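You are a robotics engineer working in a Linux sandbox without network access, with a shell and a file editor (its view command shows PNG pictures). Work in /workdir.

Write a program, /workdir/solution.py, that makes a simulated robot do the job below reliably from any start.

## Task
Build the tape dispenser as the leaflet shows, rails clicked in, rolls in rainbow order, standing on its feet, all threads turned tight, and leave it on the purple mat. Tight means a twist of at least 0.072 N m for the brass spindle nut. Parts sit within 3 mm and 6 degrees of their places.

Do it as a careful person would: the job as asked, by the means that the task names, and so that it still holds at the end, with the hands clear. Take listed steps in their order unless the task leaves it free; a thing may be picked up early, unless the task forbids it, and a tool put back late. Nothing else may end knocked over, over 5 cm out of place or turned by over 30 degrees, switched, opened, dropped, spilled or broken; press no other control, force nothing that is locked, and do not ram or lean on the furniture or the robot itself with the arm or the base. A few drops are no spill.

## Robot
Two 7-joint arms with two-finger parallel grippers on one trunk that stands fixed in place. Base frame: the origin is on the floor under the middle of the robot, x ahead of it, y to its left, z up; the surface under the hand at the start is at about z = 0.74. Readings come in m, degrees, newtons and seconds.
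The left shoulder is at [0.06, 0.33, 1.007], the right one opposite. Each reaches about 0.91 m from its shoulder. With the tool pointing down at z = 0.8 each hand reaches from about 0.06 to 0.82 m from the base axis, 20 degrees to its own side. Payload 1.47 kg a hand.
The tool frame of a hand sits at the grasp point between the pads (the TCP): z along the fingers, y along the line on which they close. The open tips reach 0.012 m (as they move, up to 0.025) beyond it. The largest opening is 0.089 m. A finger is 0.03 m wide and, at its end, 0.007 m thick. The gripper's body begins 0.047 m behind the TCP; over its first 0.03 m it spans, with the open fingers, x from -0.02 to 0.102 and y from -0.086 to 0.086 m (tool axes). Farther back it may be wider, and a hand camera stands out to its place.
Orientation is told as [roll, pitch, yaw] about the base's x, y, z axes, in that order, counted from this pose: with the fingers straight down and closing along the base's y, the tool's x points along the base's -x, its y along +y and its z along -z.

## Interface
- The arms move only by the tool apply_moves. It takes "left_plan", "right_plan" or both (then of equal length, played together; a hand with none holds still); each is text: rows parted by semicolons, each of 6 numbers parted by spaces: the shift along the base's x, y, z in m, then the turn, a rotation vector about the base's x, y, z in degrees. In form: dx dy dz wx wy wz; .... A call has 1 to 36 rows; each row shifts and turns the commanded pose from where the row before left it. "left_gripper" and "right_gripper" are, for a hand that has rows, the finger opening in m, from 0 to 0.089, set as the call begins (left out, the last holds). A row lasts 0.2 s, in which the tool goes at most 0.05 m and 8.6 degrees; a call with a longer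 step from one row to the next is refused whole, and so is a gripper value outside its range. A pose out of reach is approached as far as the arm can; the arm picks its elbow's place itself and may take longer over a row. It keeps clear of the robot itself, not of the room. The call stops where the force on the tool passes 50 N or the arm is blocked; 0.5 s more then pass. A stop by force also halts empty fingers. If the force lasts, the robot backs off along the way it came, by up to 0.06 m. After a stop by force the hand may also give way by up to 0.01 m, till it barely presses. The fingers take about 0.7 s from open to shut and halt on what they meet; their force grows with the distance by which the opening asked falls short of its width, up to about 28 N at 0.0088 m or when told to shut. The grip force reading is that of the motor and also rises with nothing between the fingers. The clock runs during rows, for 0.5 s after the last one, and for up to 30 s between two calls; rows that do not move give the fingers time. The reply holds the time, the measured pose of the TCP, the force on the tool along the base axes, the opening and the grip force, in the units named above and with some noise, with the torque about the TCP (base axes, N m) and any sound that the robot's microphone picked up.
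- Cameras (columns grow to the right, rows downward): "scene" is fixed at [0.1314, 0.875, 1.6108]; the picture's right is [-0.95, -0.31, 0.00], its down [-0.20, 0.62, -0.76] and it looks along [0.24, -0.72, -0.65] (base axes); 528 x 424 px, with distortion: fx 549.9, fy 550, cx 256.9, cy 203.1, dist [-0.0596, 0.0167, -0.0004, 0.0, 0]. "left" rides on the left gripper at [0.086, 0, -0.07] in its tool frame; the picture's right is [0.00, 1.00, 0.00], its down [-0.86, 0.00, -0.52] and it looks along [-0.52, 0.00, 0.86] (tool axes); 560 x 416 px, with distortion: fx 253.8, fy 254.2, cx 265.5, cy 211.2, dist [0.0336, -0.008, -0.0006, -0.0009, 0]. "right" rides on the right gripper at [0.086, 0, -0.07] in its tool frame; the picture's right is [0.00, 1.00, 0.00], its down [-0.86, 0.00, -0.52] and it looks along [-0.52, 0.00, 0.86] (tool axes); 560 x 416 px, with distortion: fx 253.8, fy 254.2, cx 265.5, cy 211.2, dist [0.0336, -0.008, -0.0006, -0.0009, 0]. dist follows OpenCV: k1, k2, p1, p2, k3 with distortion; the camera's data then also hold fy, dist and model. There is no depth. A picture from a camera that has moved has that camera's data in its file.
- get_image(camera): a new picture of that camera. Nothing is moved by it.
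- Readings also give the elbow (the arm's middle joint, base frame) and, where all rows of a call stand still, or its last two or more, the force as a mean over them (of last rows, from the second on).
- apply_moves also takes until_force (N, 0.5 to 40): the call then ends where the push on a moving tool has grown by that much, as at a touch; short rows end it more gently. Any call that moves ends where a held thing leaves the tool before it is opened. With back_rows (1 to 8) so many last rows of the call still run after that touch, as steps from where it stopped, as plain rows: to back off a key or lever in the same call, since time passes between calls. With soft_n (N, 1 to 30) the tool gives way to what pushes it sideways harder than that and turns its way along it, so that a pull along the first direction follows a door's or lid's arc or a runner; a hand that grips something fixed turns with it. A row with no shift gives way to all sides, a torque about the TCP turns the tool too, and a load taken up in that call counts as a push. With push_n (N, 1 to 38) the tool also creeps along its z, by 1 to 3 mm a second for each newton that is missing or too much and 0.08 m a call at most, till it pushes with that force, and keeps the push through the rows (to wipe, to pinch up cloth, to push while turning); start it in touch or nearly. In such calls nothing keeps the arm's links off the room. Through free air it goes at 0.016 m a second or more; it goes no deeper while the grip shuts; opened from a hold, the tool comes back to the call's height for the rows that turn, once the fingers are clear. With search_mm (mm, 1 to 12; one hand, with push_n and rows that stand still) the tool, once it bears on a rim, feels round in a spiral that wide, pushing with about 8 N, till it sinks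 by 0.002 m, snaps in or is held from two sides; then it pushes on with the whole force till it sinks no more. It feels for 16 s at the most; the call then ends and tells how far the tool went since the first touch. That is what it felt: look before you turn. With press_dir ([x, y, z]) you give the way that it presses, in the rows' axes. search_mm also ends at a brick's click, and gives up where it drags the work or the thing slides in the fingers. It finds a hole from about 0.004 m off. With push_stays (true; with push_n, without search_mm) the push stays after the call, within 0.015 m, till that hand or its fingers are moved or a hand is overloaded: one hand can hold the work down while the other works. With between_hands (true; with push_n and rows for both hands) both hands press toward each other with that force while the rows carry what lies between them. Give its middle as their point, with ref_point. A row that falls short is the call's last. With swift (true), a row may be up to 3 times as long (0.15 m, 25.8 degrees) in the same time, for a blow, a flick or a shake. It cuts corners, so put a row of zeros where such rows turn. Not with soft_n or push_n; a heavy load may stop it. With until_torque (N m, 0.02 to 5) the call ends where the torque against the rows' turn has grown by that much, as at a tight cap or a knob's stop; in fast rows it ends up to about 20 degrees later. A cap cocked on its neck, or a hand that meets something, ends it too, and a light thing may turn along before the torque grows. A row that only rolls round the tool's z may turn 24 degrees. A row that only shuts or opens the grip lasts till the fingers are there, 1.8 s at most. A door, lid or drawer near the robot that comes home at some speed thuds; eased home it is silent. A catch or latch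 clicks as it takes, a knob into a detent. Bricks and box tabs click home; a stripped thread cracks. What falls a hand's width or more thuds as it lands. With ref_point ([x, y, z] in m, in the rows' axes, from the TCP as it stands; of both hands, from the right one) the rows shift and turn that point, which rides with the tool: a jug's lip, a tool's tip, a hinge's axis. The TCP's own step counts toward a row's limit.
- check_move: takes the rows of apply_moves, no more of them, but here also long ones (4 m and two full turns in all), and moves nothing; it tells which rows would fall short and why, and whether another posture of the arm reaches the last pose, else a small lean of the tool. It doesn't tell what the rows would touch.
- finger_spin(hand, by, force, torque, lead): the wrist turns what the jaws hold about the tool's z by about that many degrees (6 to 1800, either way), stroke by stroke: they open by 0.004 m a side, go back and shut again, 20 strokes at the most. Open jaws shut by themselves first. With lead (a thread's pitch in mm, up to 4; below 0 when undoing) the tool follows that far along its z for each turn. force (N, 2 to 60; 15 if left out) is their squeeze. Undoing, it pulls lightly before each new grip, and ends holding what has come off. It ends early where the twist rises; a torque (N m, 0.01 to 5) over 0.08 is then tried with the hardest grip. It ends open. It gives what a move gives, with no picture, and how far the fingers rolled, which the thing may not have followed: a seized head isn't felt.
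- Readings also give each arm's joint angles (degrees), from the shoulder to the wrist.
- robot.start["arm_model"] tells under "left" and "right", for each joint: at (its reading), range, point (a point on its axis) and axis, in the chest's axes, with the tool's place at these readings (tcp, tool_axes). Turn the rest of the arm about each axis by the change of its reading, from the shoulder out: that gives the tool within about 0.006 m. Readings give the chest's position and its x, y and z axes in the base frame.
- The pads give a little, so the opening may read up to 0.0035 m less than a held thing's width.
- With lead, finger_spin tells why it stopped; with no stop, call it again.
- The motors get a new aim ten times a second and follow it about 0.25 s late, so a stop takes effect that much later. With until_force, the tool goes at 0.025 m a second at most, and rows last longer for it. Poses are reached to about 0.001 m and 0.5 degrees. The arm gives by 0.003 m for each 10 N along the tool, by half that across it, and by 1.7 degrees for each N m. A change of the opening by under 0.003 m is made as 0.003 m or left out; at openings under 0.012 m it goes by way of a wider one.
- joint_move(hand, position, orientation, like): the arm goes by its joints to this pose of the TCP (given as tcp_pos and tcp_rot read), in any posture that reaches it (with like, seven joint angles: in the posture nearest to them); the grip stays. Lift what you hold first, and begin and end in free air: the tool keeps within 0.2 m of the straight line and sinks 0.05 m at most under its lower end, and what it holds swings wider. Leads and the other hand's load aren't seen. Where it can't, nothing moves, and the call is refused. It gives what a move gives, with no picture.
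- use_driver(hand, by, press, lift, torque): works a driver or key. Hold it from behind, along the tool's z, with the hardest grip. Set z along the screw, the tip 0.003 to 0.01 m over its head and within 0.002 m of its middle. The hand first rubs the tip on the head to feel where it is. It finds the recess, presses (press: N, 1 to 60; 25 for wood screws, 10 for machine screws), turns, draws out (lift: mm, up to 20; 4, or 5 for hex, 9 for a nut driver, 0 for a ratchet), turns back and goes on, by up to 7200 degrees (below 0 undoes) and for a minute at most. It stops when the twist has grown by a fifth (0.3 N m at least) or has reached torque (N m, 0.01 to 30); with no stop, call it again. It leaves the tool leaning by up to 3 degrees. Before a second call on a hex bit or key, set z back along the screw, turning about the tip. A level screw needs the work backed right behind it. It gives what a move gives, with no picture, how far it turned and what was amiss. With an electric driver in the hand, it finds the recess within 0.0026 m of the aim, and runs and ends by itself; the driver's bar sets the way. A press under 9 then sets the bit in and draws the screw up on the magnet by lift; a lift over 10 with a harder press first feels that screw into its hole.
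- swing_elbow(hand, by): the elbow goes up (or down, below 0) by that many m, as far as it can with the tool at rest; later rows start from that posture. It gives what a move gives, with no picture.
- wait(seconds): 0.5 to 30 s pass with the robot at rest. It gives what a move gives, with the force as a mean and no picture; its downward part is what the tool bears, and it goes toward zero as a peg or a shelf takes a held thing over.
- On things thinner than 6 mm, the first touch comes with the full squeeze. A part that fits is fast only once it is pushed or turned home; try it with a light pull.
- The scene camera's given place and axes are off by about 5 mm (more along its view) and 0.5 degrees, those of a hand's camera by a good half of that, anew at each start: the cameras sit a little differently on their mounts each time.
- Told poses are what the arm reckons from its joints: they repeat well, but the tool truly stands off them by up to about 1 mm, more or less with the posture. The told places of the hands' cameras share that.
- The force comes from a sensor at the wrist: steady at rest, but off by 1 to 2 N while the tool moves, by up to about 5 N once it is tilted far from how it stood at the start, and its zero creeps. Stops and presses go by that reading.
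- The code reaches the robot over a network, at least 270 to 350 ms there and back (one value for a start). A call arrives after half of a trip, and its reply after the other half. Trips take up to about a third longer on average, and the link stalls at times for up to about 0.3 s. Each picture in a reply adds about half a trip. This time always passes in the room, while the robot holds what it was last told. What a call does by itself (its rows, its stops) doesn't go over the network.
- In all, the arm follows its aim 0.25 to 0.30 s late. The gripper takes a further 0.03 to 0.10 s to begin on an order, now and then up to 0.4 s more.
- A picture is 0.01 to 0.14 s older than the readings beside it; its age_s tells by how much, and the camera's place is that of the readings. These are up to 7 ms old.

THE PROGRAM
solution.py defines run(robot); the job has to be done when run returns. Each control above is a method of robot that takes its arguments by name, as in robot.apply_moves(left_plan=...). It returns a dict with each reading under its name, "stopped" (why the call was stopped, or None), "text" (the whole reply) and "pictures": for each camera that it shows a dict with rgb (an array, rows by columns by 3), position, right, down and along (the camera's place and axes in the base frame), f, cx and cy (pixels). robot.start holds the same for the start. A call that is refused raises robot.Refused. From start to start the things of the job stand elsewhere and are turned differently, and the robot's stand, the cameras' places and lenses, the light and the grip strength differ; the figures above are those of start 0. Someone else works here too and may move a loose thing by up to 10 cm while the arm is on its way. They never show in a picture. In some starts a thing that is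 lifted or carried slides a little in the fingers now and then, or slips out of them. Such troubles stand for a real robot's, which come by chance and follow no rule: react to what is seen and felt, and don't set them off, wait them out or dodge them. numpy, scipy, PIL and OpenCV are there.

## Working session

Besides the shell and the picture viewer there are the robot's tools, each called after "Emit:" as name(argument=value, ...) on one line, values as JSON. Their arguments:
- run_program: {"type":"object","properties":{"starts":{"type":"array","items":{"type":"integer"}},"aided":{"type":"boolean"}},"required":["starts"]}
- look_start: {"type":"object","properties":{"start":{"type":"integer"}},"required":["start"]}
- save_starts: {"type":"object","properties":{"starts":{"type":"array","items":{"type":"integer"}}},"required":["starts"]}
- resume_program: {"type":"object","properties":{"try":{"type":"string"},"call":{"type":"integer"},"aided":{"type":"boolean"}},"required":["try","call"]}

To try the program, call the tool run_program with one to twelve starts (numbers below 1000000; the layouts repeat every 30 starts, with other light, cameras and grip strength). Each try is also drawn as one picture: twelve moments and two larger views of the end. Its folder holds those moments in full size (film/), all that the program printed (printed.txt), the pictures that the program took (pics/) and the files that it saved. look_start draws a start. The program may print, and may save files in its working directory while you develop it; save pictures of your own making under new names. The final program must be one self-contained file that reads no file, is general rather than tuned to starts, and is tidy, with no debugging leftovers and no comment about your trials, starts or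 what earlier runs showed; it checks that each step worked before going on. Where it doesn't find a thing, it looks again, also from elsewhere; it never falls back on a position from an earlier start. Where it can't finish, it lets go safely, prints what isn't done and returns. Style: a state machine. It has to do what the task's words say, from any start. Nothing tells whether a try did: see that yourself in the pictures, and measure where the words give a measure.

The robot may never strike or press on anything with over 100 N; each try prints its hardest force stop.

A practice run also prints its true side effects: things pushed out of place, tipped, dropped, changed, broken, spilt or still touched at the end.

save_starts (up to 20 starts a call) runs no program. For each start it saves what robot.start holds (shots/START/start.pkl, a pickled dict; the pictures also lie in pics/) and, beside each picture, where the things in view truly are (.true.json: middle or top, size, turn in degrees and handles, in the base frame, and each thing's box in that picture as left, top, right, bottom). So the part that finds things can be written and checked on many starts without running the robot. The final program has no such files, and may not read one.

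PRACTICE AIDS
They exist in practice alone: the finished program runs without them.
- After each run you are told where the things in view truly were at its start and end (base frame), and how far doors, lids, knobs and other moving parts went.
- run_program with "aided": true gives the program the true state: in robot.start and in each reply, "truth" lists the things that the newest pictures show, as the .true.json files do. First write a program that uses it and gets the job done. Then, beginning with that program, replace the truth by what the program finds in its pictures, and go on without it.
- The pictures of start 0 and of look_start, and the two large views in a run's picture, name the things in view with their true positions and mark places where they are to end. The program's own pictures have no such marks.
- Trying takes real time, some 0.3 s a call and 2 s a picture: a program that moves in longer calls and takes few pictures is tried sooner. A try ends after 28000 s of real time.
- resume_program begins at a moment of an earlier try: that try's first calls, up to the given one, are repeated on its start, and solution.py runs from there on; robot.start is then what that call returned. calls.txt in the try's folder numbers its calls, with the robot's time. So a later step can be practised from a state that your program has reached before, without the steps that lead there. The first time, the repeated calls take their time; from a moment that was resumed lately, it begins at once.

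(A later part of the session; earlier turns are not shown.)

```bash
cd /workdir && cat src/c_*.py src/d_*.py
```

```text
# ------------------------------------------------------------------------------- vision

MAT_COLOUR = vec(0.78, 0.70, 0.84)
PALM = box((-0.03, 0.036), (-0.04, 0.04), (-0.066, -0.060))


class View:
    """One picture of a hand's camera, which sits at mount in the frame of the tool."""

    def __init__(self, picture, tool, opening, mount):
        self.tool, self.opening, self.mount = tool, opening, mount
        self.focal = vec(picture["f"], picture.get("fy", picture["f"]))
        self.centre = vec(picture["cx"], picture["cy"])
        self.dist = np.array(picture.get("dist", np.zeros(5)), float)
        rgb = picture["rgb"].astype(np.float32) / 255
        self.size = vec(rgb.shape[1], rgb.shape[0])
        self.light = rgb ** 2.2
        smooth = cv2.GaussianBlur(rgb, (0, 0), 0.8)
        r, g, b = cv2.split(smooth)
        lilac = (b > 1.02 * g) & (b < 1.4 * g) & (r > 0.97 * g) & (r < 1.3 * g) & (g > 0.3) & (b < 0.99)
        lilac[int(0.9 * len(lilac)):] = False
        mat = np.median(smooth[lilac], 0) if lilac.mean() > 0.02 else MAT_COLOUR
        balanced = (smooth * MAT_COLOUR / mat).astype(np.float32)
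        self.hue, self.saturation, self.value = cv2.split(cv2.cvtColor(balanced, cv2.COLOR_RGB2HSV))
        self.lilac = balanced @ vec(0.5, -1, 0.5) / (self.value + 0.05)
        self.glare = (r > 0.93) & (g > 0.93)
        self.masks = {}
        self.free = self.unhidden(sum(fingers(opening), []))

    @property
    def camera(self):
        return self.tool @ self.mount

    def covered(self, bodies):
        """The pixels that convex bodies with these corners cover, with a margin."""
        hidden = np.zeros(self.hue.shape, np.uint8)
        for corners in bodies:
            cv2.fillConvexPoly(hidden, cv2.convexHull(self.project(corners).round().astype(np.int32)), 1)
        return cv2.dilate(hidden, np.ones((7, 7))) > 0

    def unhidden(self, solids):
        """The pixels that neither these solids of the tool nor the gripper's body cover."""
        hidden = self.covered(self.tool(solid.vertices) for solid in solids + [PALM])
        hidden[:4] = hidden[:, :4] = hidden[:, -4:] = hidden[int(0.92 * len(hidden)):] = True
        return ~hidden

    def without(self, solids, level=0.0):
        """The same view with the pixels left out that these solids cover where they rise above the level."""
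        view = copy.copy(self)
        view.free = self.free & ~self.covered(above(solids, level))
        return view

    def project(self, points, camera=None):
        camera = camera or self.camera
        c = (points - camera.p) @ camera.R
        depth = np.maximum(c[..., 2], 1e-3)
        x, y = np.clip(c[..., 0] / depth, -1.8, 1.8), np.clip(c[..., 1] / depth, -1.8, 1.8)
        k1, k2, p1, p2, k3 = self.dist
        r2 = x * x + y * y
        gain = 1 + r2 * (k1 + r2 * (k2 + r2 * k3))
        u = x * gain + 2 * p1 * x * y + p2 * (r2 + 2 * x * x)
        v = y * gain + p1 * (r2 + 2 * y * y) + 2 * p2 * x * y
        return np.stack([u, v], -1) * self.focal + self.centre

    def on_level(self, pixels, z=MAT_TOP):
        """Where the rays of these pixels meet the height z."""
        K = np.array([[self.focal[0], 0, self.centre[0]], [0, self.focal[1], self.centre[1]], [0, 0, 1]])
        xy = cv2.undistortPoints(np.asarray(pixels, float).reshape(-1, 1, 2), K, self.dist).reshape(-1, 2)
        camera = self.camera
        rays = np.c_[xy, np.ones(len(xy))] @ camera.R.T
        return camera.p + rays * ((z - camera.p[2]) / np.minimum(rays[:, 2], -1e-3))[:, None]

    def at(self, image, pixels):
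        index = np.clip(np.round(pixels), 0, self.size - 1).astype(int)
        return image[index[..., 1], index[..., 0]]

    def mask(self, colour):
        if colour not in self.masks:
            hue, saturation, value = self.hue, self.saturation, self.value
            if colour == "dark":
                mask = (value < 0.42) & (saturation * value < 0.09) & ((value < 0.28) | (self.lilac < 0.07))
            elif colour == "black":
                mask = (value < 0.52) & (saturation * value < 0.09) & ((value < 0.28) | (self.lilac < 0.105))
            elif colour == "steel":
                mask = (self.lilac < 0.06) & (saturation < 0.15) & (value > 0.2)
            elif colour == "mat":
                mask = (np.abs(wrap(hue - 280)) < 50) & (saturation < 0.28) & (saturation > 0.06) & (value > 0.3)
                mask &= self.mask("black") == 0
            else:
                middle, half_width, least = COLOURS[colour]
                mask = (np.abs(wrap(hue - middle)) < half_width) & (saturation > least) & (value > 0.1)
                mask &= saturation * value > (0.12 if colour in RAINBOW else 0.05)
                if colour == "brass":
                    mask |= (self.glare | (np.abs(hue - 52) < 18) & (value > 0.8)) & (self.lilac < 0.02)
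            self.masks[colour] = mask.astype(np.float32)
        return self.masks[colour]

    def mat_area(self):
        """The pixels within the mat's outline."""
        if "area" not in self.masks:
            mat = cv2.morphologyEx((self.mask("mat") * self.free).astype(np.uint8), cv2.MORPH_OPEN, np.ones((9, 9)))
            _, labels, stats, _ = cv2.connectedComponentsWithStats(mat)
            sizes = stats[:, cv2.CC_STAT_AREA] * (np.arange(len(stats)) > 0)
            points = cv2.findNonZero((sizes[labels] > max(0.2 * sizes.max(), 2000)).astype(np.uint8))
            self.masks["area"] = np.zeros_like(mat)
            if points is not None:
                cv2.fillConvexPoly(self.masks["area"], cv2.convexHull(points), 1)
        return self.masks["area"]

    def share(self, points, colour=None):
        """The share of these points that are in sight and, if one is given, show the colour."""
        return float(self.at(self.free * self.mask(colour) if colour else self.free, self.project(points)).mean())

    def outline(self, shape, pose, around=(), free=None):
        """Points on the shape's visible outline: in its frame, as pixels, their normals, colours and tolerances."""
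        camera, found = self.camera, []
        eye = pose.inverse()(camera.p)
        for solid in shape:
            local = (camera.inverse() @ pose)(solid.vertices)
            if local[:, 2].min() < 0.015 or not solid.faces(eye):
                continue
            first = cv2.convexHull((1000 * local[:, :2] / local[:, 2:]).astype(np.float32), returnPoints=False)[:, 0]
            second = np.roll(first, -1)
            pixels = self.project(pose(solid.vertices))
            sides = pixels[second] - pixels[first]
            ends = np.r_[0, np.cumsum(norm(sides))]
            along = np.arange(1.0, ends[-1], max(2.0, ends[-1] / 150))
            i = np.searchsorted(ends, along) - 1
            part = ((along - ends[i]) / norm(sides)[i])[:, None]
            points = solid.vertices[first[i]] * (1 - part) + solid.vertices[second[i]] * part
            pixels = self.project(pose(points))
            keep = self.at(self.free if free is None else free, pixels)
            for other in shape:
                if other is not solid and not other.flat:
                    met, enter = other.crossing(eye, points)
                    alike = other.colour == solid.colour and not solid.flat
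                    keep &= ~(met & (alike | (enter < 0.998)))
            for other in around:
                if not other.flat:
                    met, enter = other.crossing(camera.p, pose(points))
                    keep &= ~(met & (enter < 0.998))
            normals = unit(sides[i]) @ [[0, -1], [1, 0]]
            colours = np.full(len(points), str(solid.colour), "U8")
            tolerances = np.maximum(0.8, 0.0005 * self.focal[0] / norm(points - eye))
            found.append([column[keep] for column in (points, pixels, normals, colours, tolerances)])
        return [np.concatenate(column) for column in zip(*found)] if found else [np.zeros((0, 3))] * 5

    def edges(self, pixels, normals, colours, reach):
        """The likeliest edge along each normal: its distance in pixels and its strength."""
        step = 0.25 if reach < 4 else 0.5
        t = np.arange(-reach - 4, reach + 4.01, step)
        sideways = normals @ [[0, 1], [-1, 0]]
        grid = pixels[:, None] + normals[:, None] * t[None, :, None]

        def profile(image, offset=0.0):
            at = (grid + offset * sideways[:, None]).astype(np.float32)
            return cv2.remap(image, at[..., 0], at[..., 1], cv2.INTER_LINEAR, borderMode=cv2.BORDER_REPLICATE)

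        light = sum(profile(self.light, offset) for offset in (-1, 0, 1)) / 3
        change = gaussian_filter1d(light, 0.7 / step, axis=1, order=1) / step
        level = gaussian_filter1d(light, 2.5 / step, axis=1) + 0.004
        shade = (change * unit(level)).sum(2)
        size = norm(change - 0.5 * shade[..., None] * unit(level))
        peak = (size >= np.roll(size, 1, 1)) & (size > np.roll(size, -1, 1)) & (np.abs(t) <= reach)
        strength = size / norm(level) ** 0.55
        merit = np.minimum(strength, 0.08) * peak * np.exp(-0.5 * (t / reach) ** 2)
        merit[np.isin(colours, ("wood", "dark", "black"))[:, None] & (change[..., 2] < 0.15 * norm(change))] *= 0.1
        for colour in set(colours) - {"None"}:
            rows, shift = colours == colour, int((3.5 if colour == "wood" else 2.5) / step)
            inside = gaussian_filter1d(profile(self.mask(colour))[rows], 1 / step, axis=1)
            merit[rows] *= 0.2 + np.clip(np.roll(inside, shift, 1) - np.roll(inside, -shift, 1), 0, 1)
        rows, best = np.arange(len(pixels)), np.clip(merit.argmax(1), 1, len(t) - 2)
        a, b, c = (size[rows, best + k] for k in (-1, 0, 1))
        fine = np.clip((a - c) / (2 * (a - 2 * b + c) - 1e-12), -1, 1)
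        return t[best] + step * fine, np.where(merit[rows, best] > 0, strength[rows, best], 0)


def spread(shift, tilt=0.0, yaw=0.0, height=None):
    """How far a fit may move a thing from its guess: x, y, z and turns about them."""
    return vec(shift, shift, shift if height is None else height, tilt, tilt, yaw)


ON_MAT = spread(0.02, yaw=20, height=0.0)
PERCHED = spread(0.0015, tilt=1.5, yaw=2, height=0.004)
ADRIFT = spread(0.02, tilt=15, yaw=20, height=0.01)
FIXED = spread(0.0)
MOUNT_SPREAD = spread(0.008, 0.3, 0.3)


class Match:
    """A fitted pose. support is the share of its visible outline, of count points, that lies on edges."""

    def __init__(self, pose, support, count):
        self.pose, self.support, self.count = pose, support, count

    def merit(self, count):
        """The support, if it rests on so many points at least."""
        return self.support if self.count >= count else 0.0


def fit(views, shape, guess, freedom, reaches=(8, 5, 3, 2, 1.5), around=(), axes=np.eye(3), pivot=(0, 0, 0)):
    """Fit a shape's outline to the edges in the views. freedom counts in axes, about the shape's pivot."""
    pivot = guess(pivot)

    def pose_of(x):
        return guess.turned(axes @ (x[3:] * freedom[3:]), pivot).shifted(axes @ (x[:3] * freedom[:3]))

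    def trace(x):
        return [(view,) + tuple(view.outline(shape, pose_of(x), around)) for view in views]

    x, support, count = snap_to_edges(trace, lambda x, view, points: view.project(pose_of(x)(points)), freedom > 0, reaches)
    return Match(pose_of(x), support, count)


def snap_to_edges(trace, project, active, reaches):
    """Move the unknowns x, each of prior spread 1, until the traced outlines lie on edges."""
    x, support, count = np.zeros(len(active)), 0.0, 0
    steps = np.eye(len(x))[active] * 1e-3
    for reach in reaches:
        found = []
        for view, points, pixels, normals, colours, tolerances in trace(x):
            if len(points):
                moves = [((project(x + s, view, points) - pixels) * normals).sum(1) / 1e-3 for s in steps]
                slopes = np.reshape(moves, (len(steps), len(points))).T
                found.append((*view.edges(pixels, normals, colours, reach), slopes, tolerances))
        if not found:
            return x, 0.0, 0
        error, strength, J, tolerance = (np.concatenate(column) for column in zip(*found))
        trust, move = np.clip(strength / 0.025, 0, 1) ** 2, np.zeros(len(steps))
        for width in np.geomspace(reach, max(reach / 5, 0.35), 6):
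            weight = trust / (1 + ((error - J @ move) / width) ** 2) ** 2 / max(width, 1.0) ** 2
            move = np.linalg.solve((J.T * weight) @ J + np.eye(len(steps)), J.T @ (weight * error) - x[active])
        x[active] += move
        support, count = float(np.mean((np.abs(error - J @ move) < tolerance) & (strength > 0.008))), len(error)
    return x, support, count


def calibrate(views, shape=None, guess=None):
    """Find where the views' camera sits on the tool: from the fingers and, if given, a thing on the mat."""
    mount = views[0].mount
    freedom = np.r_[MOUNT_SPREAD, FIXED if shape is None else spread(0.01, yaw=5, height=0.003)]

    def mount_of(x):
        return mount @ Pose(x[:3] * freedom[:3], turn(x[3:6] * freedom[3:6]))

    def pose_of(x):
        return guess.turned(x[9:] * freedom[9:]).shifted(x[6:9] * freedom[6:9])

    def trace(x):
        traces = []
        for view in views:
            view.mount = mount_of(x)
            blades, links = fingers(view.opening)
            points, *rest = view.outline(blades, view.tool, free=view.unhidden(links))
            traces.append((view, np.c_[view.tool(points), np.zeros(len(points))], *rest))
            if shape is not None:
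                points, *rest = view.outline(shape, pose_of(x))
                traces.append((view, np.c_[points, np.ones(len(points))], *rest))
        return traces

    def project(x, view, points):
        world = pose_of(x)(points[:, :3]) if points[0, 3] else points[:, :3]
        return view.project(world, view.tool @ mount_of(x))

    reaches = (24, 16, 10, 6, 4, 2.5, 1.5, 1.5) if shape is None else (4, 2.5, 1.5, 1.5)
    x, support, count = snap_to_edges(trace, project, freedom > 0, reaches)
    for view in views:
        view.mount = mount_of(x)
        view.free = view.unhidden(sum(fingers(view.opening), []))
    return Match(mount_of(x), support, count), None if shape is None else pose_of(x)

# ------------------------------------------------------------------------------- search


def templates(view, shape, pose):
    """For each colour of a shape, weights that favour it where it shows and not around the shape."""
    solids = [solid for solid in placed(shape, pose) if solid.faces(view.camera.p)]
    solids.sort(key=lambda solid: -norm(solid.vertices - view.camera.p).max())
    hulls = [cv2.convexHull(view.project(solid.vertices).astype(np.float32))[:, 0] for solid in solids]
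    low = np.floor(np.vstack(hulls).min(0)).astype(int) - 6
    width, height = np.minimum(np.ceil(np.vstack(hulls).max(0)).astype(int) + 7 - low, 700)
    colours, labels = list({solid.colour: None for solid in solids}), np.zeros((height, width), np.uint8)
    for solid, hull in zip(solids, hulls):
        cv2.fillConvexPoly(labels, np.round((hull - low) * 16).astype(np.int32), 1 + colours.index(solid.colour), shift=4)
    whole = np.minimum(labels, 1)
    rim = cv2.dilate(whole, np.ones((11, 11))) - cv2.dilate(whole, np.ones((3, 3)))
    areas = {colour: cv2.erode(np.uint8(labels == 1 + i), np.ones((3, 3)))
             for i, colour in enumerate(colours) if colour}
    total = sum(np.sqrt(area.sum()) for area in areas.values())
    return low, {colour: np.float32((area / area.sum() - rim / max(rim.sum(), 1)) * np.sqrt(area.sum()) / total)
                 for colour, area in areas.items() if area.any()}


def likeness(view, shape, pose, roam=0):
    """How well its colours fill the shape (1 at best) if it may roam by so many pixels, and its shift."""
    low, weights = templates(view, shape, pose)
    scores = np.zeros((2 * roam + 1, 2 * roam + 1), np.float32)
    for colour, weight in weights.items():
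        size = (weight.shape[1] + 2 * roam, weight.shape[0] + 2 * roam)
        window = cv2.warpAffine((view.mask(colour) - 0.5) * view.free, np.c_[np.eye(2), roam - low], size)
        scores += cv2.matchTemplate(window, weight, cv2.TM_CCORR)
    _, best, _, place = cv2.minMaxLoc(scores)
    return best, np.array(place) - roam


def blobs(mask):
    """The middles and the sizes, in pixels, of the largest patches of a mask."""
    _, _, stats, middles = cv2.connectedComponentsWithStats(
        cv2.morphologyEx(mask.astype(np.uint8), cv2.MORPH_OPEN, np.ones((2, 2))))
    areas = stats[:, cv2.CC_STAT_AREA]
    return [(middles[i], np.sqrt(areas[i])) for i in np.argsort(-areas[1:])[:10] + 1 if 25 <= areas[i] < 30000]


def search(view, shape, anchors, rests, patches):
    """The likeliest poses of a shape that lies in one of its rests, with one of its anchors on a patch."""
    guesses = []
    for middle, size in patches:
        tried = []
        for rest, anchor in itertools.product(rests, anchors):
            level = MAT_TOP + rest(anchor)[2]
            start = view.on_level(middle, level)[0]
            pose = rest.shifted(start - rest(anchor))
            score, shift = likeness(view, shape, pose, roam=12 + int(size / 3))
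            tried.append((score, pose.shifted(view.on_level(middle + shift, level)[0] - start)))
        guesses += likeliest(tried, 2)
    return [pose for _, pose in likeliest(guesses, 5)]


def likeliest(guesses, count):
    return [guess for guess in sorted(guesses, key=lambda guess: -guess[0])[:count] if guess[0] > 0.4]


def climb(views, shape, guess, freedom, pivot):
    """Move a shape from a guess to where its colours fill it best."""
    steps = np.diag(freedom)[freedom > 0] / 8

    def pose_of(x):
        return guess.turned((x @ steps)[3:], guess(pivot)).shifted((x @ steps)[:3])

    start = np.vstack([np.zeros(len(steps)), np.eye(len(steps))])
    best = minimize(lambda x: -np.mean([likeness(view, shape, pose_of(x))[0] for view in views]), start[0],
                    method="Nelder-Mead", options=dict(initial_simplex=start, maxfev=18 * len(steps)))
    return pose_of(best.x)


def resting(shape, tilt=(0, 0, 0), step=360, span=360):
    """The poses in which a shape, tilted so, lies on level ground: one for each step of yaw."""
    poses = [Pose(R=turn(EZ * yaw) @ turn(tilt)) for yaw in range(0, span, step)]
    return [pose.raised(-lowest(shape, pose)) for pose in poses]
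```

```bash
cd /workdir && cat src/e_*.py src/f_*.py
```

```text
# --------------------------------------------------------------------------------- arms

CAMERA_MOUNT = Pose((0.086, 0, -0.07), turn(EY * -31.1) @ turn(EZ * 90))


class Setback(Exception):
    """A step did not work and has to be tried again."""


class Kinematics:
    """One arm's chain of joints, from the model that the robot tells."""

    def __init__(self, model, chest):
        self.at, self.limits = np.array(model["at"]), np.array(model["range"])
        self.points, self.axes = chest(model["point"]), unit(np.array(model["axis"])) @ chest.R.T
        self.tool = chest @ Pose(model["tcp"], Rotation.from_matrix(np.array(model["tool_axes"]).T).as_matrix())
        self.shoulder = self.points[0]
        self.sense = np.sign(self.axes[0, 2])

    def forward(self, angles):
        link, points, axes = Pose(), [], []
        for axis, point, change in zip(self.axes, self.points, angles - self.at):
            points.append(link(point))
            axes.append(link.R @ axis)
            link = link @ Pose().turned(axis * change, point)
        return link @ self.tool, np.array(points), np.array(axes)

    def heading(self, pose):
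        return bearing(pose.p - self.shoulder)

    def approach(self, angles, pose):
        """Move all joints but the third toward a pose. Gives the angles and whether they got there."""
        angles, free = angles.copy(), [0, 1, 3, 4, 5, 6]
        for _ in range(25):
            tool, points, axes = self.forward(angles)
            error = np.r_[pose.p - tool.p, 0.3 * np.radians(rotvec_of(pose.R @ tool.R.T))]
            if norm(error) < 5e-4:
                return angles, True
            J = np.hstack([np.cross(axes, tool.p - points), 0.3 * axes])[free].T
            step = np.degrees(np.linalg.solve(J.T @ J + 1e-4 * np.eye(6), J.T @ error))
            angles[free] += step * min(1.0, 25 / np.abs(step).max())
        return angles, False

    def solve(self, pose):
        """Joint angles for a pose with the elbow straight up, or None where that is not easy to reach."""
        heading, swing = self.heading(pose), swing_of(pose.R)
        angles = vec(self.sense * heading, 10, 0, 120, 0, 50, -self.sense * wrap(side_of(pose.R) - heading))
        wrist = pose.backed(0.25).p
        for share in np.linspace(1, 0, 1 + int(norm(swing) // 15))[:-1]:
            angles, _ = self.approach(angles, pose.turned(-swing * share, (pose.p + wrist) / 2))
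        angles, there = self.approach(angles, pose)
        inside = (angles > self.limits[:, 0] + 12) & (angles < self.limits[:, 1] - 12)
        high = self.forward(angles)[1][5, 2] > MAT_TOP + 0.09
        return angles if there and inside.all() and high and angles[3] > 48 else None


class Link:
    """The line to the robot. It keeps the latest readings and the sounds heard."""

    def __init__(self, robot):
        self.robot, self.readings, self.sounds = robot, robot.start, ""

    def call(self, control, **arguments):
        try:
            self.readings = getattr(self.robot, control)(**arguments)
        except self.robot.Refused as refusal:
            raise Setback(f"the robot refused a move: {refusal}")
        self.sounds += " ".join(line for line in self.readings["text"].splitlines() if line.startswith("heard"))
        return self.readings["stopped"]


class Arm:
    """One arm. target is its commanded pose; load is the part that it holds, at grip in the tool's frame."""

    def __init__(self, link, hand):
        self.link, self.hand, start = link, hand, link.robot.start
        chest = Pose(start["chest position"], np.array(start["chest axes"]).T)
        self.kinematics = Kinematics(start["arm_model"][hand], chest)
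        self.rest = Pose(self.kinematics.shoulder * (1, 1.4, 0) + (0.27, 0, 1.0), tool_axes(0))
        self.mount, self.tuned = CAMERA_MOUNT, False
        self.load = self.grip = self.span = None
        self.bracing = False
        self.target = self.pose

    def reading(self, name):
        return np.array(self.link.readings[f"{self.hand}_{name}"])

    @property
    def pose(self):
        return Pose(self.reading("tcp_pos"),
                    Rotation.from_euler("xyz", self.reading("tcp_rot"), degrees=True).as_matrix() @ TOOL_DOWN)

    @property
    def width(self):
        return float(self.reading("width"))

    @property
    def held(self):
        """Where the load is."""
        return self.pose @ self.grip

    @property
    def skew(self):
        """The lean that the tool has when its load is upright."""
        return bearing((-self.grip.axis[2], self.grip.axis[0]))

    def solids(self, opening=0.0):
        """The gripper and its load, in the tool's frame."""
        return gripper(round(max(self.width, opening), 3)) + (placed(self.load.shape, self.grip) if self.load else [])

    def facing(self, point, side, lean=0.0):
        """The tool's pose at a point with the camera on that side of the arm's heading."""
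        return Pose(point, tool_axes(self.kinematics.heading(Pose(point)) + side, lean))

    def side(self, pose):
        """On which side of the arm's heading the camera is at this pose of the tool."""
        return wrap(side_of(pose.R) - self.kinematics.heading(pose))

    def reaches(self, *poses):
        return all(self.kinematics.solve(pose) is not None for pose in poses)

    def distance(self, point):
        return norm((point - self.kinematics.shoulder)[..., :2])

    def view(self, picture):
        return View(picture, self.pose, self.width, self.mount)

    def look(self):
        return self.view(self.link.robot.get_image(camera=self.hand)["pictures"][self.hand])

    def play(self, poses, opening=None, **options):
        """Command one row for each pose. Gives why the rows were stopped, or None."""
        if opening is not None:
            options[f"{self.hand}_gripper"] = float(opening)
        for first in range(0, len(poses), 36):
            chain = [self.target] + poses[first:first + 36]
            rows = [np.r_[b.p - a.p, rotvec_of(b.R @ a.R.T)] for a, b in zip(chain, chain[1:])]
            plan = ";".join(" ".join(f"{value:.6f}" for value in row) for row in rows)
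            stopped = self.link.call("apply_moves", **{f"{self.hand}_plan": plan}, **options)
            self.target = chain[-1]
            if stopped:
                way, off = unit(chain[-1].p - chain[0].p), self.pose.p - chain[-1].p
                on_line = norm(off - way * (way @ off)) < 0.003 and "measured one" not in stopped
                on_line &= norm(rotvec_of(self.pose.R @ chain[-1].R.T)) < 1.5
                self.target = chain[-1].shifted(way * (way @ off)) if on_line else self.pose
            self.check_load()
            if stopped:
                return stopped
        return None

    def seize(self, part, grip):
        """Count what the fingers have shut on as the load."""
        part.lose()
        self.load, self.grip, self.span, part.held = part, grip, self.width, True

    def unload(self):
        part, self.load = self.load, None
        part.lose(self.held)
        return part

    def check_load(self):
        if self.load and self.width < self.span - 0.004:
            raise Setback(f"the {self.unload().name} slipped out of the fingers")

    def release(self, play):
        """Let go of the load. Where it is has to be seen afterwards."""
        self.unload()
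        self.set_jaws(min(self.span + play, FULL_OPEN))

    def go(self, *goals, step=0.03, opening=None, still=1, **options):
        """Go straight through the goals, by at most step in a row."""
        poses = [self.target]
        for goal in goals:
            last = poses[-1]
            shift, rotation = goal.p - last.p, rotvec_of(goal.R @ last.R.T)
            count = int(max(np.ceil(norm(shift) / step - 1e-3), np.ceil(norm(rotation) / 8.3 - 1e-3)))
            poses += [last.turned(rotation * t).shifted(shift * t) for t in np.linspace(0, 1, count + 1)[1:]]
        return self.play(poses[1:] + poses[-1:] * still, opening, **options)

    def feel(self, goal, force, step=0.002):
        """Go slowly to the goal. Tells whether the tool met something on the way."""
        return self.go(goal, step=step, still=0, until_force=force) is not None

    def aim(self, goal, point):
        """Bring a point that rides with the tool closely to where the goal puts it."""
        self.go(goal, step=0.015)
        for _ in range(2):
            miss = (goal(point) - self.pose(point)) * (1, 1, 0)
            if norm(miss) > 0.0008:
                self.target = self.target.shifted(-0.6 * miss)
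                self.go(goal)

    def screw(self, angle, step, sink=0.0, pivot=None, **options):
        """Turn about the plumb line through the pivot, clockwise from above, and sink meanwhile."""
        shares = np.linspace(0, 1, int(np.ceil(abs(angle) / step)) + 1)[1:]
        return self.play([self.target.turned(-EZ * angle * t, pivot).raised(-sink * t) for t in shares], **options)

    def set_jaws(self, opening):
        self.play([self.target] * 4, opening)

    def jump(self, pose):
        """Go by the joints, which also brings the elbow up."""
        angles = Rotation.from_matrix(pose.R @ TOOL_DOWN).as_euler("xyz", degrees=True)
        self.link.call("joint_move", hand=self.hand, position=pose.p.tolist(), orientation=angles.tolist(),
                       like=self.kinematics.solve(pose).tolist())
        self.target = pose

    def line(self, goal, step):
        """Poses from here to the goal, rolling the way that keeps the wrist within its range."""
        ends = []
        for pose in (self.target, goal):
            heading = self.kinematics.heading(pose)
            ends.append(np.r_[pose.p, swing_of(pose.R), heading + wrap(side_of(pose.R) - heading)])
        change = ends[1] - ends[0]
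        count = int(max(1, np.ceil(norm(change[:3]) / step), np.ceil(norm(change[3:]) / 8)))
        return [Pose(v[:3], turn(v[3:6]) @ tool_axes(v[6])) for v in np.linspace(*ends, count + 1)]
# -------------------------------------------------------------------------------- parts


def pinch(point, R, width, beyond, ground=MAT_TOP):
    """The tool's pose that has the point between the fingers, their tips so far beyond it and off the ground."""
    pose = Pose(point - (tip_reach(width) - beyond) * R[:, 2], R)
    return pose.raised(max(0.0, ground + 0.002 - lowest(fingers(width)[0], pose)))


def spindle_merit(views, pose):
    """How well a spindle shows on a plate, which is all that tells the bare frame from the end plate."""
    return fit(views, SPINDLE, pose, spread(0.001), reaches=(2,)).merit(6)


class Part:
    """A thing of the kit. Its pose is None while it is held or lost; seat is where it belongs on the frame.

    A stray is a part that has been lost, and may have come to lie in any way.
    """

    width = 0.0                # how thick it is between the fingers
    play = 0.014               # how much wider than that the jaws open
    pivot = vec(0, 0, 0.008)   # where the fingers hold it
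    sides = range(0, 360, 15)  # the turns about its axis with which the hand can hold it
    skews = (0, -15, 15, -30, 30, -45, 45, 90)   # the angles between its axis and the fingers, the best first
    most_skew = 18             # the largest of them with which it can be fitted
    laid_tilt = 0              # how its axis is tilted when it is put down
    spins = range(0, 360, 10)  # the turns about its axis with which it fits its seat
    entry = SPINDLE_TOP        # the height on the frame at which it begins to mate
    hover = 0.018              # how high it is carried over the bare mat
    standoff = 0.015           # how far it is held aside to leave the view of its seat free
    slack = vec(0.0006, 0.0003, 0.0006, 0.3, 0.4, 0.5)   # how far it sits otherwise in the fingers than planned

    def __init__(self, name, shape, seat=None):
        self.name, self.shape, self.seat = name, shape, seat
        self.looks, self.points = shape, cloud(shape)
        self.anchors = [shape[0].vertices.mean(0)]
        self.rests, self.tumbles = resting(shape), []
        self.pose = self.last_seen = None
        self.held = self.stray = False

    @property
    def lost(self):
        return self.pose is None and not self.held

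    def lose(self, near=None):
        self.pose, self.last_seen = None, near or self.pose or self.last_seen
        self.held, self.stray = False, bool(self.tumbles)

    def rate(self, views, guess, freedom):
        """Fit it about a guess. Gives how well its outline and its colour show there, up to 1, and the pose."""
        match = fit(views, self.shape, guess, freedom, pivot=self.anchors[0])
        return np.sqrt(match.merit(15) * self.fill(views, match.pose)), match.pose

    def fill(self, views, pose):
        """How well its colours fill what is in sight of it at a pose, from 0 to 1."""
        fills = [likeness(view, self.looks, pose)[0] / max(view.share(pose(self.points)), 0.4) for view in views]
        return np.clip(np.mean(fills), 0, 1)

    def is_unmistakable(self, views, pose):
        return True

    def axes(self):
        return self.pose.R

    def holds(self, skew):
        """The points that the fingers may take at this skew, and how far their tips go beyond them."""
        return [(self.pivot, 0.0055)]

    def grasps(self, skew):
        """The tool's poses that hold it at this skew, with the fingers pointing down or not far from it."""
        ground = min(MAT_TOP, lowest(self.shape, self.pose))
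        turns = [self.axes() @ tool_axes(side, skew) for side in self.sides]
        return [pinch(self.pose(point), R, self.width, beyond, ground)
                for R in turns if R[2, 2] < -0.57 and abs(R[2, 1]) < (0.1 if skew else 0.4)
                for point, beyond in self.holds(skew)]


class Round(Part):
    """A part that is the same all round its axis."""

    def __init__(self, name, shape, seat=None):
        super().__init__(name, shape, seat)
        self.width = round(2 * self.points[:, 0].max(), 3)

    def axes(self):
        """Its axes, turned about its own one so that y is level."""
        return turn(EZ * bearing(self.pose.axis + 1e-6 * EX)) @ turn(EY * self.pose.tilt)


class Roll(Round):
    def __init__(self, colour, seat=None):
        super().__init__(f"{colour} roll", ROLLS[colour], seat)
        if seat:
            self.tumbles = [resting(self.shape, EY * 30, 45), resting(self.shape, EY * 90, 20)]


class Nut(Round):
    def __init__(self):
        super().__init__("nut", NUT, Pose((0, 0, SPINDLE_SHOULDER + PLATE_THICK)))
        self.tumbles = [resting(self.shape, EY * 90, 20)]


class Rail(Round):
    play, pivot, skews, most_skew, laid_tilt = 0.018, vec(0, 0, 0.111), (0, -45, 90, -90), 55, 90
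    entry, standoff, slack = PLATE_THICK, 0.0, vec(0.0007, 0.0003, 0.002, 0.3, 1, 0)

    def __init__(self, name, hole):
        super().__init__(name, RAIL, Pose(hole + EZ * RAIL_SEAT))
        self.looks, self.rests, self.tumbles = LYING_RAIL, [], [resting(self.shape, EY * 90, 6)]

    def rate(self, views, guess, freedom):
        if guess.tilt > 45:
            pose = climb(views, self.looks, guess, freedom, self.anchors[0])
            tenon = max(view.share(pose(ring(0.002, 0.004)), "dark") for view in views)
            return (self.fill(views, pose) + 0.1) * (tenon > 0.3), pose
        match = fit(views, self.shape, guess, freedom, reaches=(12, 8, 5, 3, 2, 1.5))
        return match.merit(40), match.pose

    def holds(self, skew):
        if skew == 0:
            return [(self.pivot, 0.026)]
        return [(EZ * z, 0.004) for z in ((0.095, 0.08) if abs(skew) < self.most_skew else (0.063, 0.10, 0.025))]


class Plate(Part):
    width, play, sides, spins, standoff = HEAD_EDGE - FOOT_EDGE, 0.016, (0, 180), (0,), 0.045
    pivot = vec(0, (HEAD_EDGE + FOOT_EDGE) / 2, 0.0075)

    def __init__(self):
        super().__init__("end plate", PLATE, Pose((0, 0, SPINDLE_SHOULDER)))
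        self.rests = resting(self.shape, step=20)
        self.tumbles = [resting(self.shape, tilt, 20) for tilt in (EX * 20, EX * -20, EY * 12, EY * -12)]

    def is_unmistakable(self, views, pose):
        return spindle_merit(views, pose) < 0.45


class Block(Part):
    def __init__(self):
        super().__init__("rail block", BLOCK)
        self.rests = resting(self.shape, step=20, span=180)


class Frame(Part):
    """The frame with all that has been fitted to it."""

    width, play, pivot, skews, hover = 0.023, 0.022, vec(0, 0, 0.095), (0,), 0.008

    def __init__(self):
        super().__init__("frame", FRAME)
        self.rests = resting(self.shape, step=20)
        self.firm, self.loose, self.fitted = FRAME, [], []

    def rate(self, views, guess, freedom):
        """Lying rails mirror too much to go by. From the side, the arm's own errors show as height and tilt."""
        shape = [solid for solid in self.firm if solid.colour or guess.tilt < 45]
        around = placed([solid for solid in self.shape if solid not in shape], guess)
        if views[-1].tool.tilt < 135:
            freedom = freedom + spread(0.0, tilt=0.5, height=0.002)
        match = fit(views, shape, guess, freedom, around=around)
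        shift = (match.pose.p - guess.p) * (1, 1, 0)
        return match.merit(40), guess.turned(EZ * (match.pose.yaw - guess.yaw)).shifted(shift)

    def is_unmistakable(self, views, pose):
        return bool(self.loose) or spindle_merit(views, pose) > 0.65

    def attach(self, part):
        """Take a fitted part into the frame's shape. It may cover what the frame was lifted by."""
        solids = placed(part.shape, part.seat)
        self.fitted.append(part)
        self.shape = self.looks = self.shape + solids
        self.points = np.vstack([self.points, part.seat(part.points)])
        if isinstance(part, Roll):
            self.loose = self.loose + solids
        else:
            self.firm = self.firm + solids
        if isinstance(part, Roll) and part.seat.p[2] > 0.065:
            self.width, self.pivot = 0.010, vec(0, 0, 0.126)
        elif isinstance(part, Plate):
            self.width, self.pivot = 0.006, vec(0, 0, 0.139)
            self.anchors.append(part.seat(part.anchors[0]))
        elif isinstance(part, Nut):
            self.width, self.pivot = part.width, part.seat(part.pivot)
            self.rests += resting(self.shape, EX * 90, 15)

    @staticmethod
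    def rails_grasp(pose):
        """The grasp of both rails from the side that ends on top, with the camera below."""
        return pinch(pose((0, RAIL_HOLES[0][1], 0.086)), tool_axes(pose.yaw + 90, -67), RAILS_WIDTH, 0.0045)

    @staticmethod
    def tipping(pose):
        """The poses by which it is turned onto its feet on the spot, just above the mat."""
        poses = [pose.turned(pose.R[:, 0] * angle, pose((0, 0, 0.07))) for angle in np.linspace(0, 90, 19)]
        return [step.raised(MAT_TOP + 0.004 - step(FOOTPRINT)[:, 2].min()) for step in poses]
```

```bash
cd /workdir && cat src/g_*.py src/h_*.py
```

```text
# ---------------------------------------------------------------------------- the table

LEAST_MERIT = 0.68
ELBOW_ROOM = 0.125


class Table:
    """What is known of the mat and of the things on it."""

    def __init__(self):
        self.frame, self.block, self.plate, self.nut, self.spare = Frame(), Block(), Plate(), Nut(), Roll("black")
        self.rails = [Rail(name, hole) for name, hole in zip(("first rail", "second rail"), RAIL_HOLES)]
        self.rolls = [Roll(colour, Pose((0, 0, PLATE_THICK + i * ROLL_HEIGHT))) for i, colour in enumerate(RAINBOW)]
        self.to_fit = self.rails + self.rolls + [self.plate, self.nut]
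        self.racked = dict(zip(self.rails, SOCKETS))
        self.mat = np.zeros((0, 2), np.float32)

    @property
    def parts(self):
        return [self.frame, self.block] + self.to_fit + [self.spare]

    @property
    def needed(self):
        """What has to be known for the next step."""
        return [self.frame] + [self.block if part in self.racked else part for part in self.to_fit[:1]]

    def attach(self, part):
        self.to_fit.remove(part)
        self.frame.attach(part)
        print(f"The {part.name} is on.")

    def at_seat(self, part):
        """Whether a part lies at its seat, or so near above it as the nut does on the end of its thread."""
        if not (part.seat and part.pose and self.frame.pose):
            return False
        off = (self.frame.pose @ part.seat).inverse() @ part.pose
        return norm(off.p[:2]) < 0.005 and abs(off.p[2]) < (0.012 if part is self.nut else 0.005) and off.tilt < 12

    def obstacles(self, *but):
        """Points on all known things but these, and on a wall that stands for what is behind the mat."""
        clouds = [part.pose(part.points) for part in self.parts if part.pose and part not in but]
        y, z = np.mgrid[-0.7:0.5:0.015, MAT_TOP:1.02:0.015].reshape(2, -1)
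        far = self.mat[:, 0].max() if len(self.mat) else 1.0
        return np.vstack(clouds + [np.c_[far + 0.02 + 0.35 * (z - MAT_TOP), y, z]])

    def note_mat(self, view):
        pixels = cv2.findNonZero(view.mat_area())
        if pixels is not None:
            corners = view.on_level(cv2.convexHull(pixels))[:, :2].astype(np.float32)
            self.mat = cv2.convexHull(np.vstack([self.mat, corners]))[:, 0]

    def inside_mat(self, point):
        """How far a point lies within the mat's edge."""
        return cv2.pointPolygonTest(self.mat, (float(point[0]), float(point[1])), True) if len(self.mat) else -1.0

    def free_places(self, wish, arms, *but):
        """Places on the mat, the best first: near a wish, in easy reach of the arms and with room around."""
        grid = np.mgrid[0.2:0.7:0.01, -0.45:0.35:0.01].reshape(2, -1).T
        grid = np.array([(x, y, MAT_TOP) for x, y in grid if self.inside_mat((x, y)) > 0.06]).reshape(-1, 3)
        room = cKDTree(self.obstacles(*but)[:, :2]).query(grid[:, :2])[0]
        strain = sum(np.maximum(np.abs(arm.distance(grid) - 0.47) - 0.11, 0) for arm in arms)
        order = np.argsort(norm(grid - wish) + 10 * strain + 20 * np.maximum(ELBOW_ROOM - room, 0))
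        return grid[order[room[order] > 0.06]]

    def place(self, part, pose):
        """Note where a part is, and with it what stands in it or on it."""
        if part is self.block:
            before = part.pose or part.last_seen
            pose = pose.turned(EZ * 180) if before and abs(wrap(pose.yaw - before.yaw)) > 90 else pose
            for rail, socket in self.racked.items():
                rail.pose = pose @ Pose(socket)
        elif part is self.frame:
            for rider in filter(self.at_seat, self.to_fit):
                rider.pose = pose @ part.pose.inverse() @ rider.pose
        part.pose = pose

    def clear_view(self, view, part, level):
        """The view without the other things, as far as they rise above a level."""
        others = [other for other in self.parts if other.pose and other is not part
                  and not (part is self.block and other in self.racked)]
        return view.without(sum((placed(other.shape, other.pose) for other in others), []), level)

    def rate(self, views, part, guess, freedom):
        """How well a part shows about a guess, and its pose there. Less will do for one that has not moved."""
        top = guess(part.points)[:, 2].max()
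        merit, pose = part.rate([self.clear_view(view, part, top + 0.004) for view in views], guess, freedom)
        unmoved = guess is part.pose and norm(pose.p - guess.p) < 0.004
        return (merit - 0.06 * (freedom is ADRIFT) if merit > LEAST_MERIT - 0.1 * unmoved else 0.0), pose

    def guesses(self, view, part):
        """Poses in which a part may be, each with the freedom for its fit."""
        clear = self.clear_view(view, part, MAT_TOP + 0.02)
        mask = clear.mask(part.looks[0].colour) * clear.free
        patches = blobs(mask * view.mat_area())
        if part.stray:
            patches += [patch for patch in blobs(mask) if -0.1 < self.inside_mat(view.on_level(patch[0])[0]) < 0.03]
        patches = [patch for patch in patches if angle_between(view.camera.p - view.on_level(patch[0])[0], EZ) < 50]
        if not part.stray:
            return [(pose, ON_MAT) for pose in search(clear, part.looks, part.anchors, part.rests, patches)]
        poses = sum((search(clear, part.looks, part.anchors, rests, patches) for rests in [part.rests] + part.tumbles), [])
        return list(itertools.product(poses, (ON_MAT, ADRIFT))) + self.perches(part)

    def perches(self, part):
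        """Guesses for a part that has stayed on the frame, or for a rail that has stayed in the block."""
        guesses = []
        if part.seat and self.frame.pose and norm((part.last_seen.p - self.frame.pose(part.seat.p))[:2]) < 0.06:
            poses = [self.frame.pose @ part.seat.raised(z) for z in np.arange(0, part.entry - part.seat.p[2], 0.007)]
            guesses += itertools.product(poses, (PERCHED, ADRIFT))
        if part in self.rails and self.block.pose:
            guesses += [(self.block.pose @ Pose(socket), PERCHED) for socket in SOCKETS]
        return guesses

    def look_alikes(self, part):
        return [other for other in self.parts
                if other.pose and other is not part and other.looks[0].colour == part.looks[0].colour]

    def is_it(self, views, part, pose):
        """Whether what looks like a part is no other one."""
        gaps = [norm(other.pose(other.anchors[0]) - pose(part.anchors[0])) for other in self.look_alikes(part)]
        return min(gaps, default=1.0) > 0.01 and part.is_unmistakable(views, pose)

    def spot(self, views, part):
        """Look for a part all over the last view. Gives the merits and poses of what may be it."""
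        rated = [self.rate(views, part, *guess) for guess in self.guesses(views[-1], part)]
        return [(merit, pose) for merit, pose in rated if merit and self.is_it(views, part, pose)]

    def settle(self, part, rated):
        """Take the best of these merits and poses for a part's place. Tells whether any would do."""
        merit, pose = max(rated, key=lambda entry: entry[0], default=(0.0, None))
        if merit:
            self.place(part, pose)
        return merit > 0

    def follow(self, views, part):
        """Measure a part, or find it where it has gone. It counts as lost if neither works."""
        part = self.block if part in self.racked else part
        views = views if part.stray else views[-1:]
        rated = [self.rate(views, part, part.pose, ADRIFT if part.stray else ON_MAT)]
        if part.stray or not rated[0][0]:
            rated += self.spot(views, part)
        if not self.settle(part, rated):
            part.lose()
            raise Setback(f"the {part.name} is not where it was")

    def refresh(self, view, *but):
        """Notice where the bare mat shows in place of a thing, and look for all that are lost."""
        for part in self.parts:
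            if part not in self.racked and part not in but:
                if part.pose and view.share(part.pose(part.points), "mat") > 0.85:
                    part.lose()
                if part.lost:
                    self.settle(part, self.spot([view], part))
# ------------------------------------------------------------------------ the two hands

TRAVEL_GAP = 0.015
EMPTY_HEIGHT = MAT_TOP + 0.155
APPROACH = 0.035
SLID = vec(0.003, 0.0003, 0.003, 0.3, 6, 1)


def overhead(grasp):
    """The pose, at the height of an empty hand's travel, from which the hand comes down to a grasp."""
    pose = grasp.backed(APPROACH)
    return pose.raised(max(0.0, EMPTY_HEIGHT + 0.002 - lowest(gripper(0.02), pose)))


class Hands:
    """Moving about, looking, taking and putting down."""

    def __init__(self, robot, table):
        self.link, self.table = Link(robot), table
        self.left, self.right = self.arms = [Arm(self.link, hand) for hand in ("left", "right")]

    def other(self, arm):
        return self.left if arm is self.right else self.right

    def obstacles(self, arm):
        other, points = self.other(arm), self.table.obstacles()
        return np.vstack([points, other.pose(cloud(other.solids(), 0.01))]) if other.bracing else points

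    def route(self, arm, goal, opening=None):
        """Go to the goal: with an empty hand high up, with a load no higher than it takes."""
        solids, obstacles = arm.solids(opening or 0.0), self.obstacles(arm)
        step, floor = (0.025, MAT_TOP + arm.load.hover) if arm.load else (0.035, EMPTY_HEIGHT)
        line, heights = arm.line(goal, step), []
        for pose in line:
            lift = floor - lowest(solids, pose)
            if not arm.load or pose in (line[0], line[-1]):
                lift = max(lift, 0.0)
            while clearance(solids, pose.raised(lift), obstacles) < TRAVEL_GAP:
                lift += 0.005
            heights.append(pose.p[2] + lift)
        apart = np.abs(np.arange(len(line))[:, None] - np.arange(len(line)))
        heights = (np.array(heights) - step * np.maximum(apart - 1, 0)).max(1)
        path = [pose.raised(height - pose.p[2]) for pose, height in zip(line, heights)]
        stopped = arm.go(*path, goal, step=1.42 * step, opening=opening, still=2)
        if not stopped and 0.0025 < norm(arm.pose.p - goal.p) < 0.02:
            arm.target = arm.pose
            stopped = arm.go(goal)
        if stopped or norm(arm.pose.p - goal.p) > 0.004:
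            arm.target = arm.pose
            raise Setback(f"the {arm.hand} hand did not get through")

    def parked(self, arm):
        return norm(arm.pose.p - arm.rest.p) < 0.02

    def park(self, arm):
        if not self.parked(arm):
            self.route(arm, arm.rest)

    def travel(self, arm, goal, opening=None):
        """Go to the goal once the other hand has made way."""
        if not self.other(arm).bracing:
            self.park(self.other(arm))
        self.route(arm, goal, opening)

    def withdraw(self, arm):
        """Let go of what is not the load, and back out of the work."""
        arm.target, arm.bracing = arm.pose, False
        if not arm.load:
            if arm.reading("grip_force") > 5 and arm.width > 0.002:
                arm.set_jaws(min(arm.width + 0.012, FULL_OPEN))
            if lowest(arm.solids(), arm.pose) < EMPTY_HEIGHT - 0.01:
                arm.go(arm.target.backed(0.06), step=0.015)
                if not arm.reaches(overhead(arm.target)):
                    arm.go(Pose(arm.target.p, tool_axes(side_of(arm.target.R))).raised(0.03))

    def unblocked(self, arm, view):
        """The view without the hand's load and without the other hand."""
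        other, hidden = self.other(arm), placed(arm.load.shape, arm.held) if arm.load else []
        return view.without(hidden + (placed(other.solids(), other.pose) if other.bracing else []))

    def look(self, arm):
        return self.unblocked(arm, arm.look())

    def easiest(self, arm, poses, side, solids):
        """The pose that is in reach, keeps clear of things and has the camera up and near that side, or None."""
        obstacles, rated = self.obstacles(arm), []
        for pose in poses:
            gap = min(clearance(solids, near, obstacles) for near in (pose, pose.backed(APPROACH)))
            if gap > 0.001 and lowest(BODY, pose) > MAT_TOP + 0.005:
                awkward = abs(arm.side(pose) - side) + 300 * abs(pose.R[2, 1]) - 100 * pose.R[2, 0]
                rated.append((awkward - 10000 * min(gap, 0.01), pose))
        rated.sort(key=lambda entry: entry[0])
        return next((pose for _, pose in rated if arm.reaches(pose, overhead(pose))), None)

    def best_grasp(self, part, sides):
        """The best arm and grasp, or None. sides tells the arms, the best first, and their cameras' best sides."""
        for skew, (arm, side) in itertools.product(part.skews, sides):
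            grasp = self.easiest(arm, part.grasps(skew), side, gripper(part.width + part.play))
            if grasp:
                return arm, grasp
        return None

    def choose_grasp(self, part, sides):
        choice = self.best_grasp(part, sides)
        if not choice:
            part.lose()
            raise Setback(f"there is no way to take hold of the {part.name}")
        return choice

    def reach_for(self, arm, part, grasp):
        """Bring the open hand before a part, looking from high and from low until the grasp holds good."""
        views, low = [], False
        for _ in range(8):
            if low:
                arm.go(overhead(grasp), grasp.backed(APPROACH), step=0.045, still=2)
            else:
                self.travel(arm, overhead(grasp), part.width + part.play)
            views.append(self.look(arm))
            self.table.follow(views[-3:], part)
            self.table.refresh(views[-1], part)
            planned, grasp = grasp, self.choose_grasp(part, [(arm, arm.side(grasp))])[1]
            kept = norm(grasp.p - planned.p) < 0.008 and norm(rotvec_of(grasp.R @ planned.R.T)) < 20
            if kept and arm.target.p[2] - grasp.p[2] < 0.1:
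                return grasp
            low = kept
        raise Setback(f"the {part.name} does not keep still")

    def close_on(self, arm, grasp, width, name):
        """Feel the last of the way to a grasp, and shut the fingers on something of that width."""
        arm.go(grasp.backed(APPROACH), still=0)
        if arm.feel(grasp, 8, step=0.005) and norm(arm.pose.p - grasp.p) > 0.004:
            raise Setback(f"the fingers met something at the {name}")
        arm.set_jaws(0.0)
        if abs(arm.width - width) > 0.003:
            raise Setback(f"the {name} is not between the fingers")

    def take(self, arm, part, grasp):
        grasp = self.reach_for(arm, part, grasp)
        self.table.racked.pop(part, None)
        part.lose()
        self.close_on(arm, grasp, part.width, part.name)
        grip = Pose(arm.pose.p, grasp.R).inverse() @ part.last_seen
        arm.seize(part, grip.shifted(-EY * grip(part.pivot)[1]))
        arm.go(arm.target.raised(0.01), step=0.005, still=0)

    def gauge(self, arm, view):
        """Measure how the load sits in the fingers: as it was taken, unless it has clearly slid."""
        part, guess, closing = arm.load, view.tool @ arm.grip, view.tool.R[:, 1]
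        options = dict(axes=np.c_[np.cross(closing, guess.axis), closing, guess.axis], pivot=part.pivot)
        best = fit([view], part.shape, guess, part.slack, **options)
        slid = max((fit([view], part.shape, guess.turned(closing * angle, guess(part.pivot)), SLID,
                        reaches=(14, 8, 5, 3, 2, 1.5), **options) for angle in (0, -10, 10)), key=lambda match: match.merit(20))
        if slid.merit(20) > best.merit(20) + 0.08:
            best = slid
        if best.merit(20) < 0.55:
            raise Setback(f"the {part.name} cannot be made out in the fingers")
        arm.grip = view.tool.inverse() @ best.pose

    def put_down(self, arm, goal=None):
        """Carry the load over the goal, if one is given, feel for the mat and let go."""
        if goal:
            self.travel(arm, goal.raised(MAT_TOP + arm.load.hover - lowest(arm.solids(), goal)))
        arm.feel(arm.target.raised(MAT_TOP - 0.005 - lowest(arm.solids(), arm.target)), 4)
        arm.release(arm.load.play)
        self.withdraw(arm)

    def tune_camera(self, arm):
        """Refine where the camera sits on the hand from two opposite views of the frame."""
        frame, views = self.table.frame, []
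        for side in (-90, 90):
            self.travel(arm, arm.facing(frame.pose((0, 0, 0.185)), side), FULL_OPEN)
            views.append(self.look(arm))
            self.table.follow(views, frame)
        match, pose = calibrate([view.without(placed(frame.loose, frame.pose)) for view in views], frame.firm, frame.pose)
        if match.merit(200) < 0.7:
            raise Setback(f"the {arm.hand} camera's pictures of the frame do not agree")
        arm.mount, arm.tuned = match.pose, True
        self.table.place(frame, Pose((*pose.p[:2], MAT_TOP), pose.R))
```

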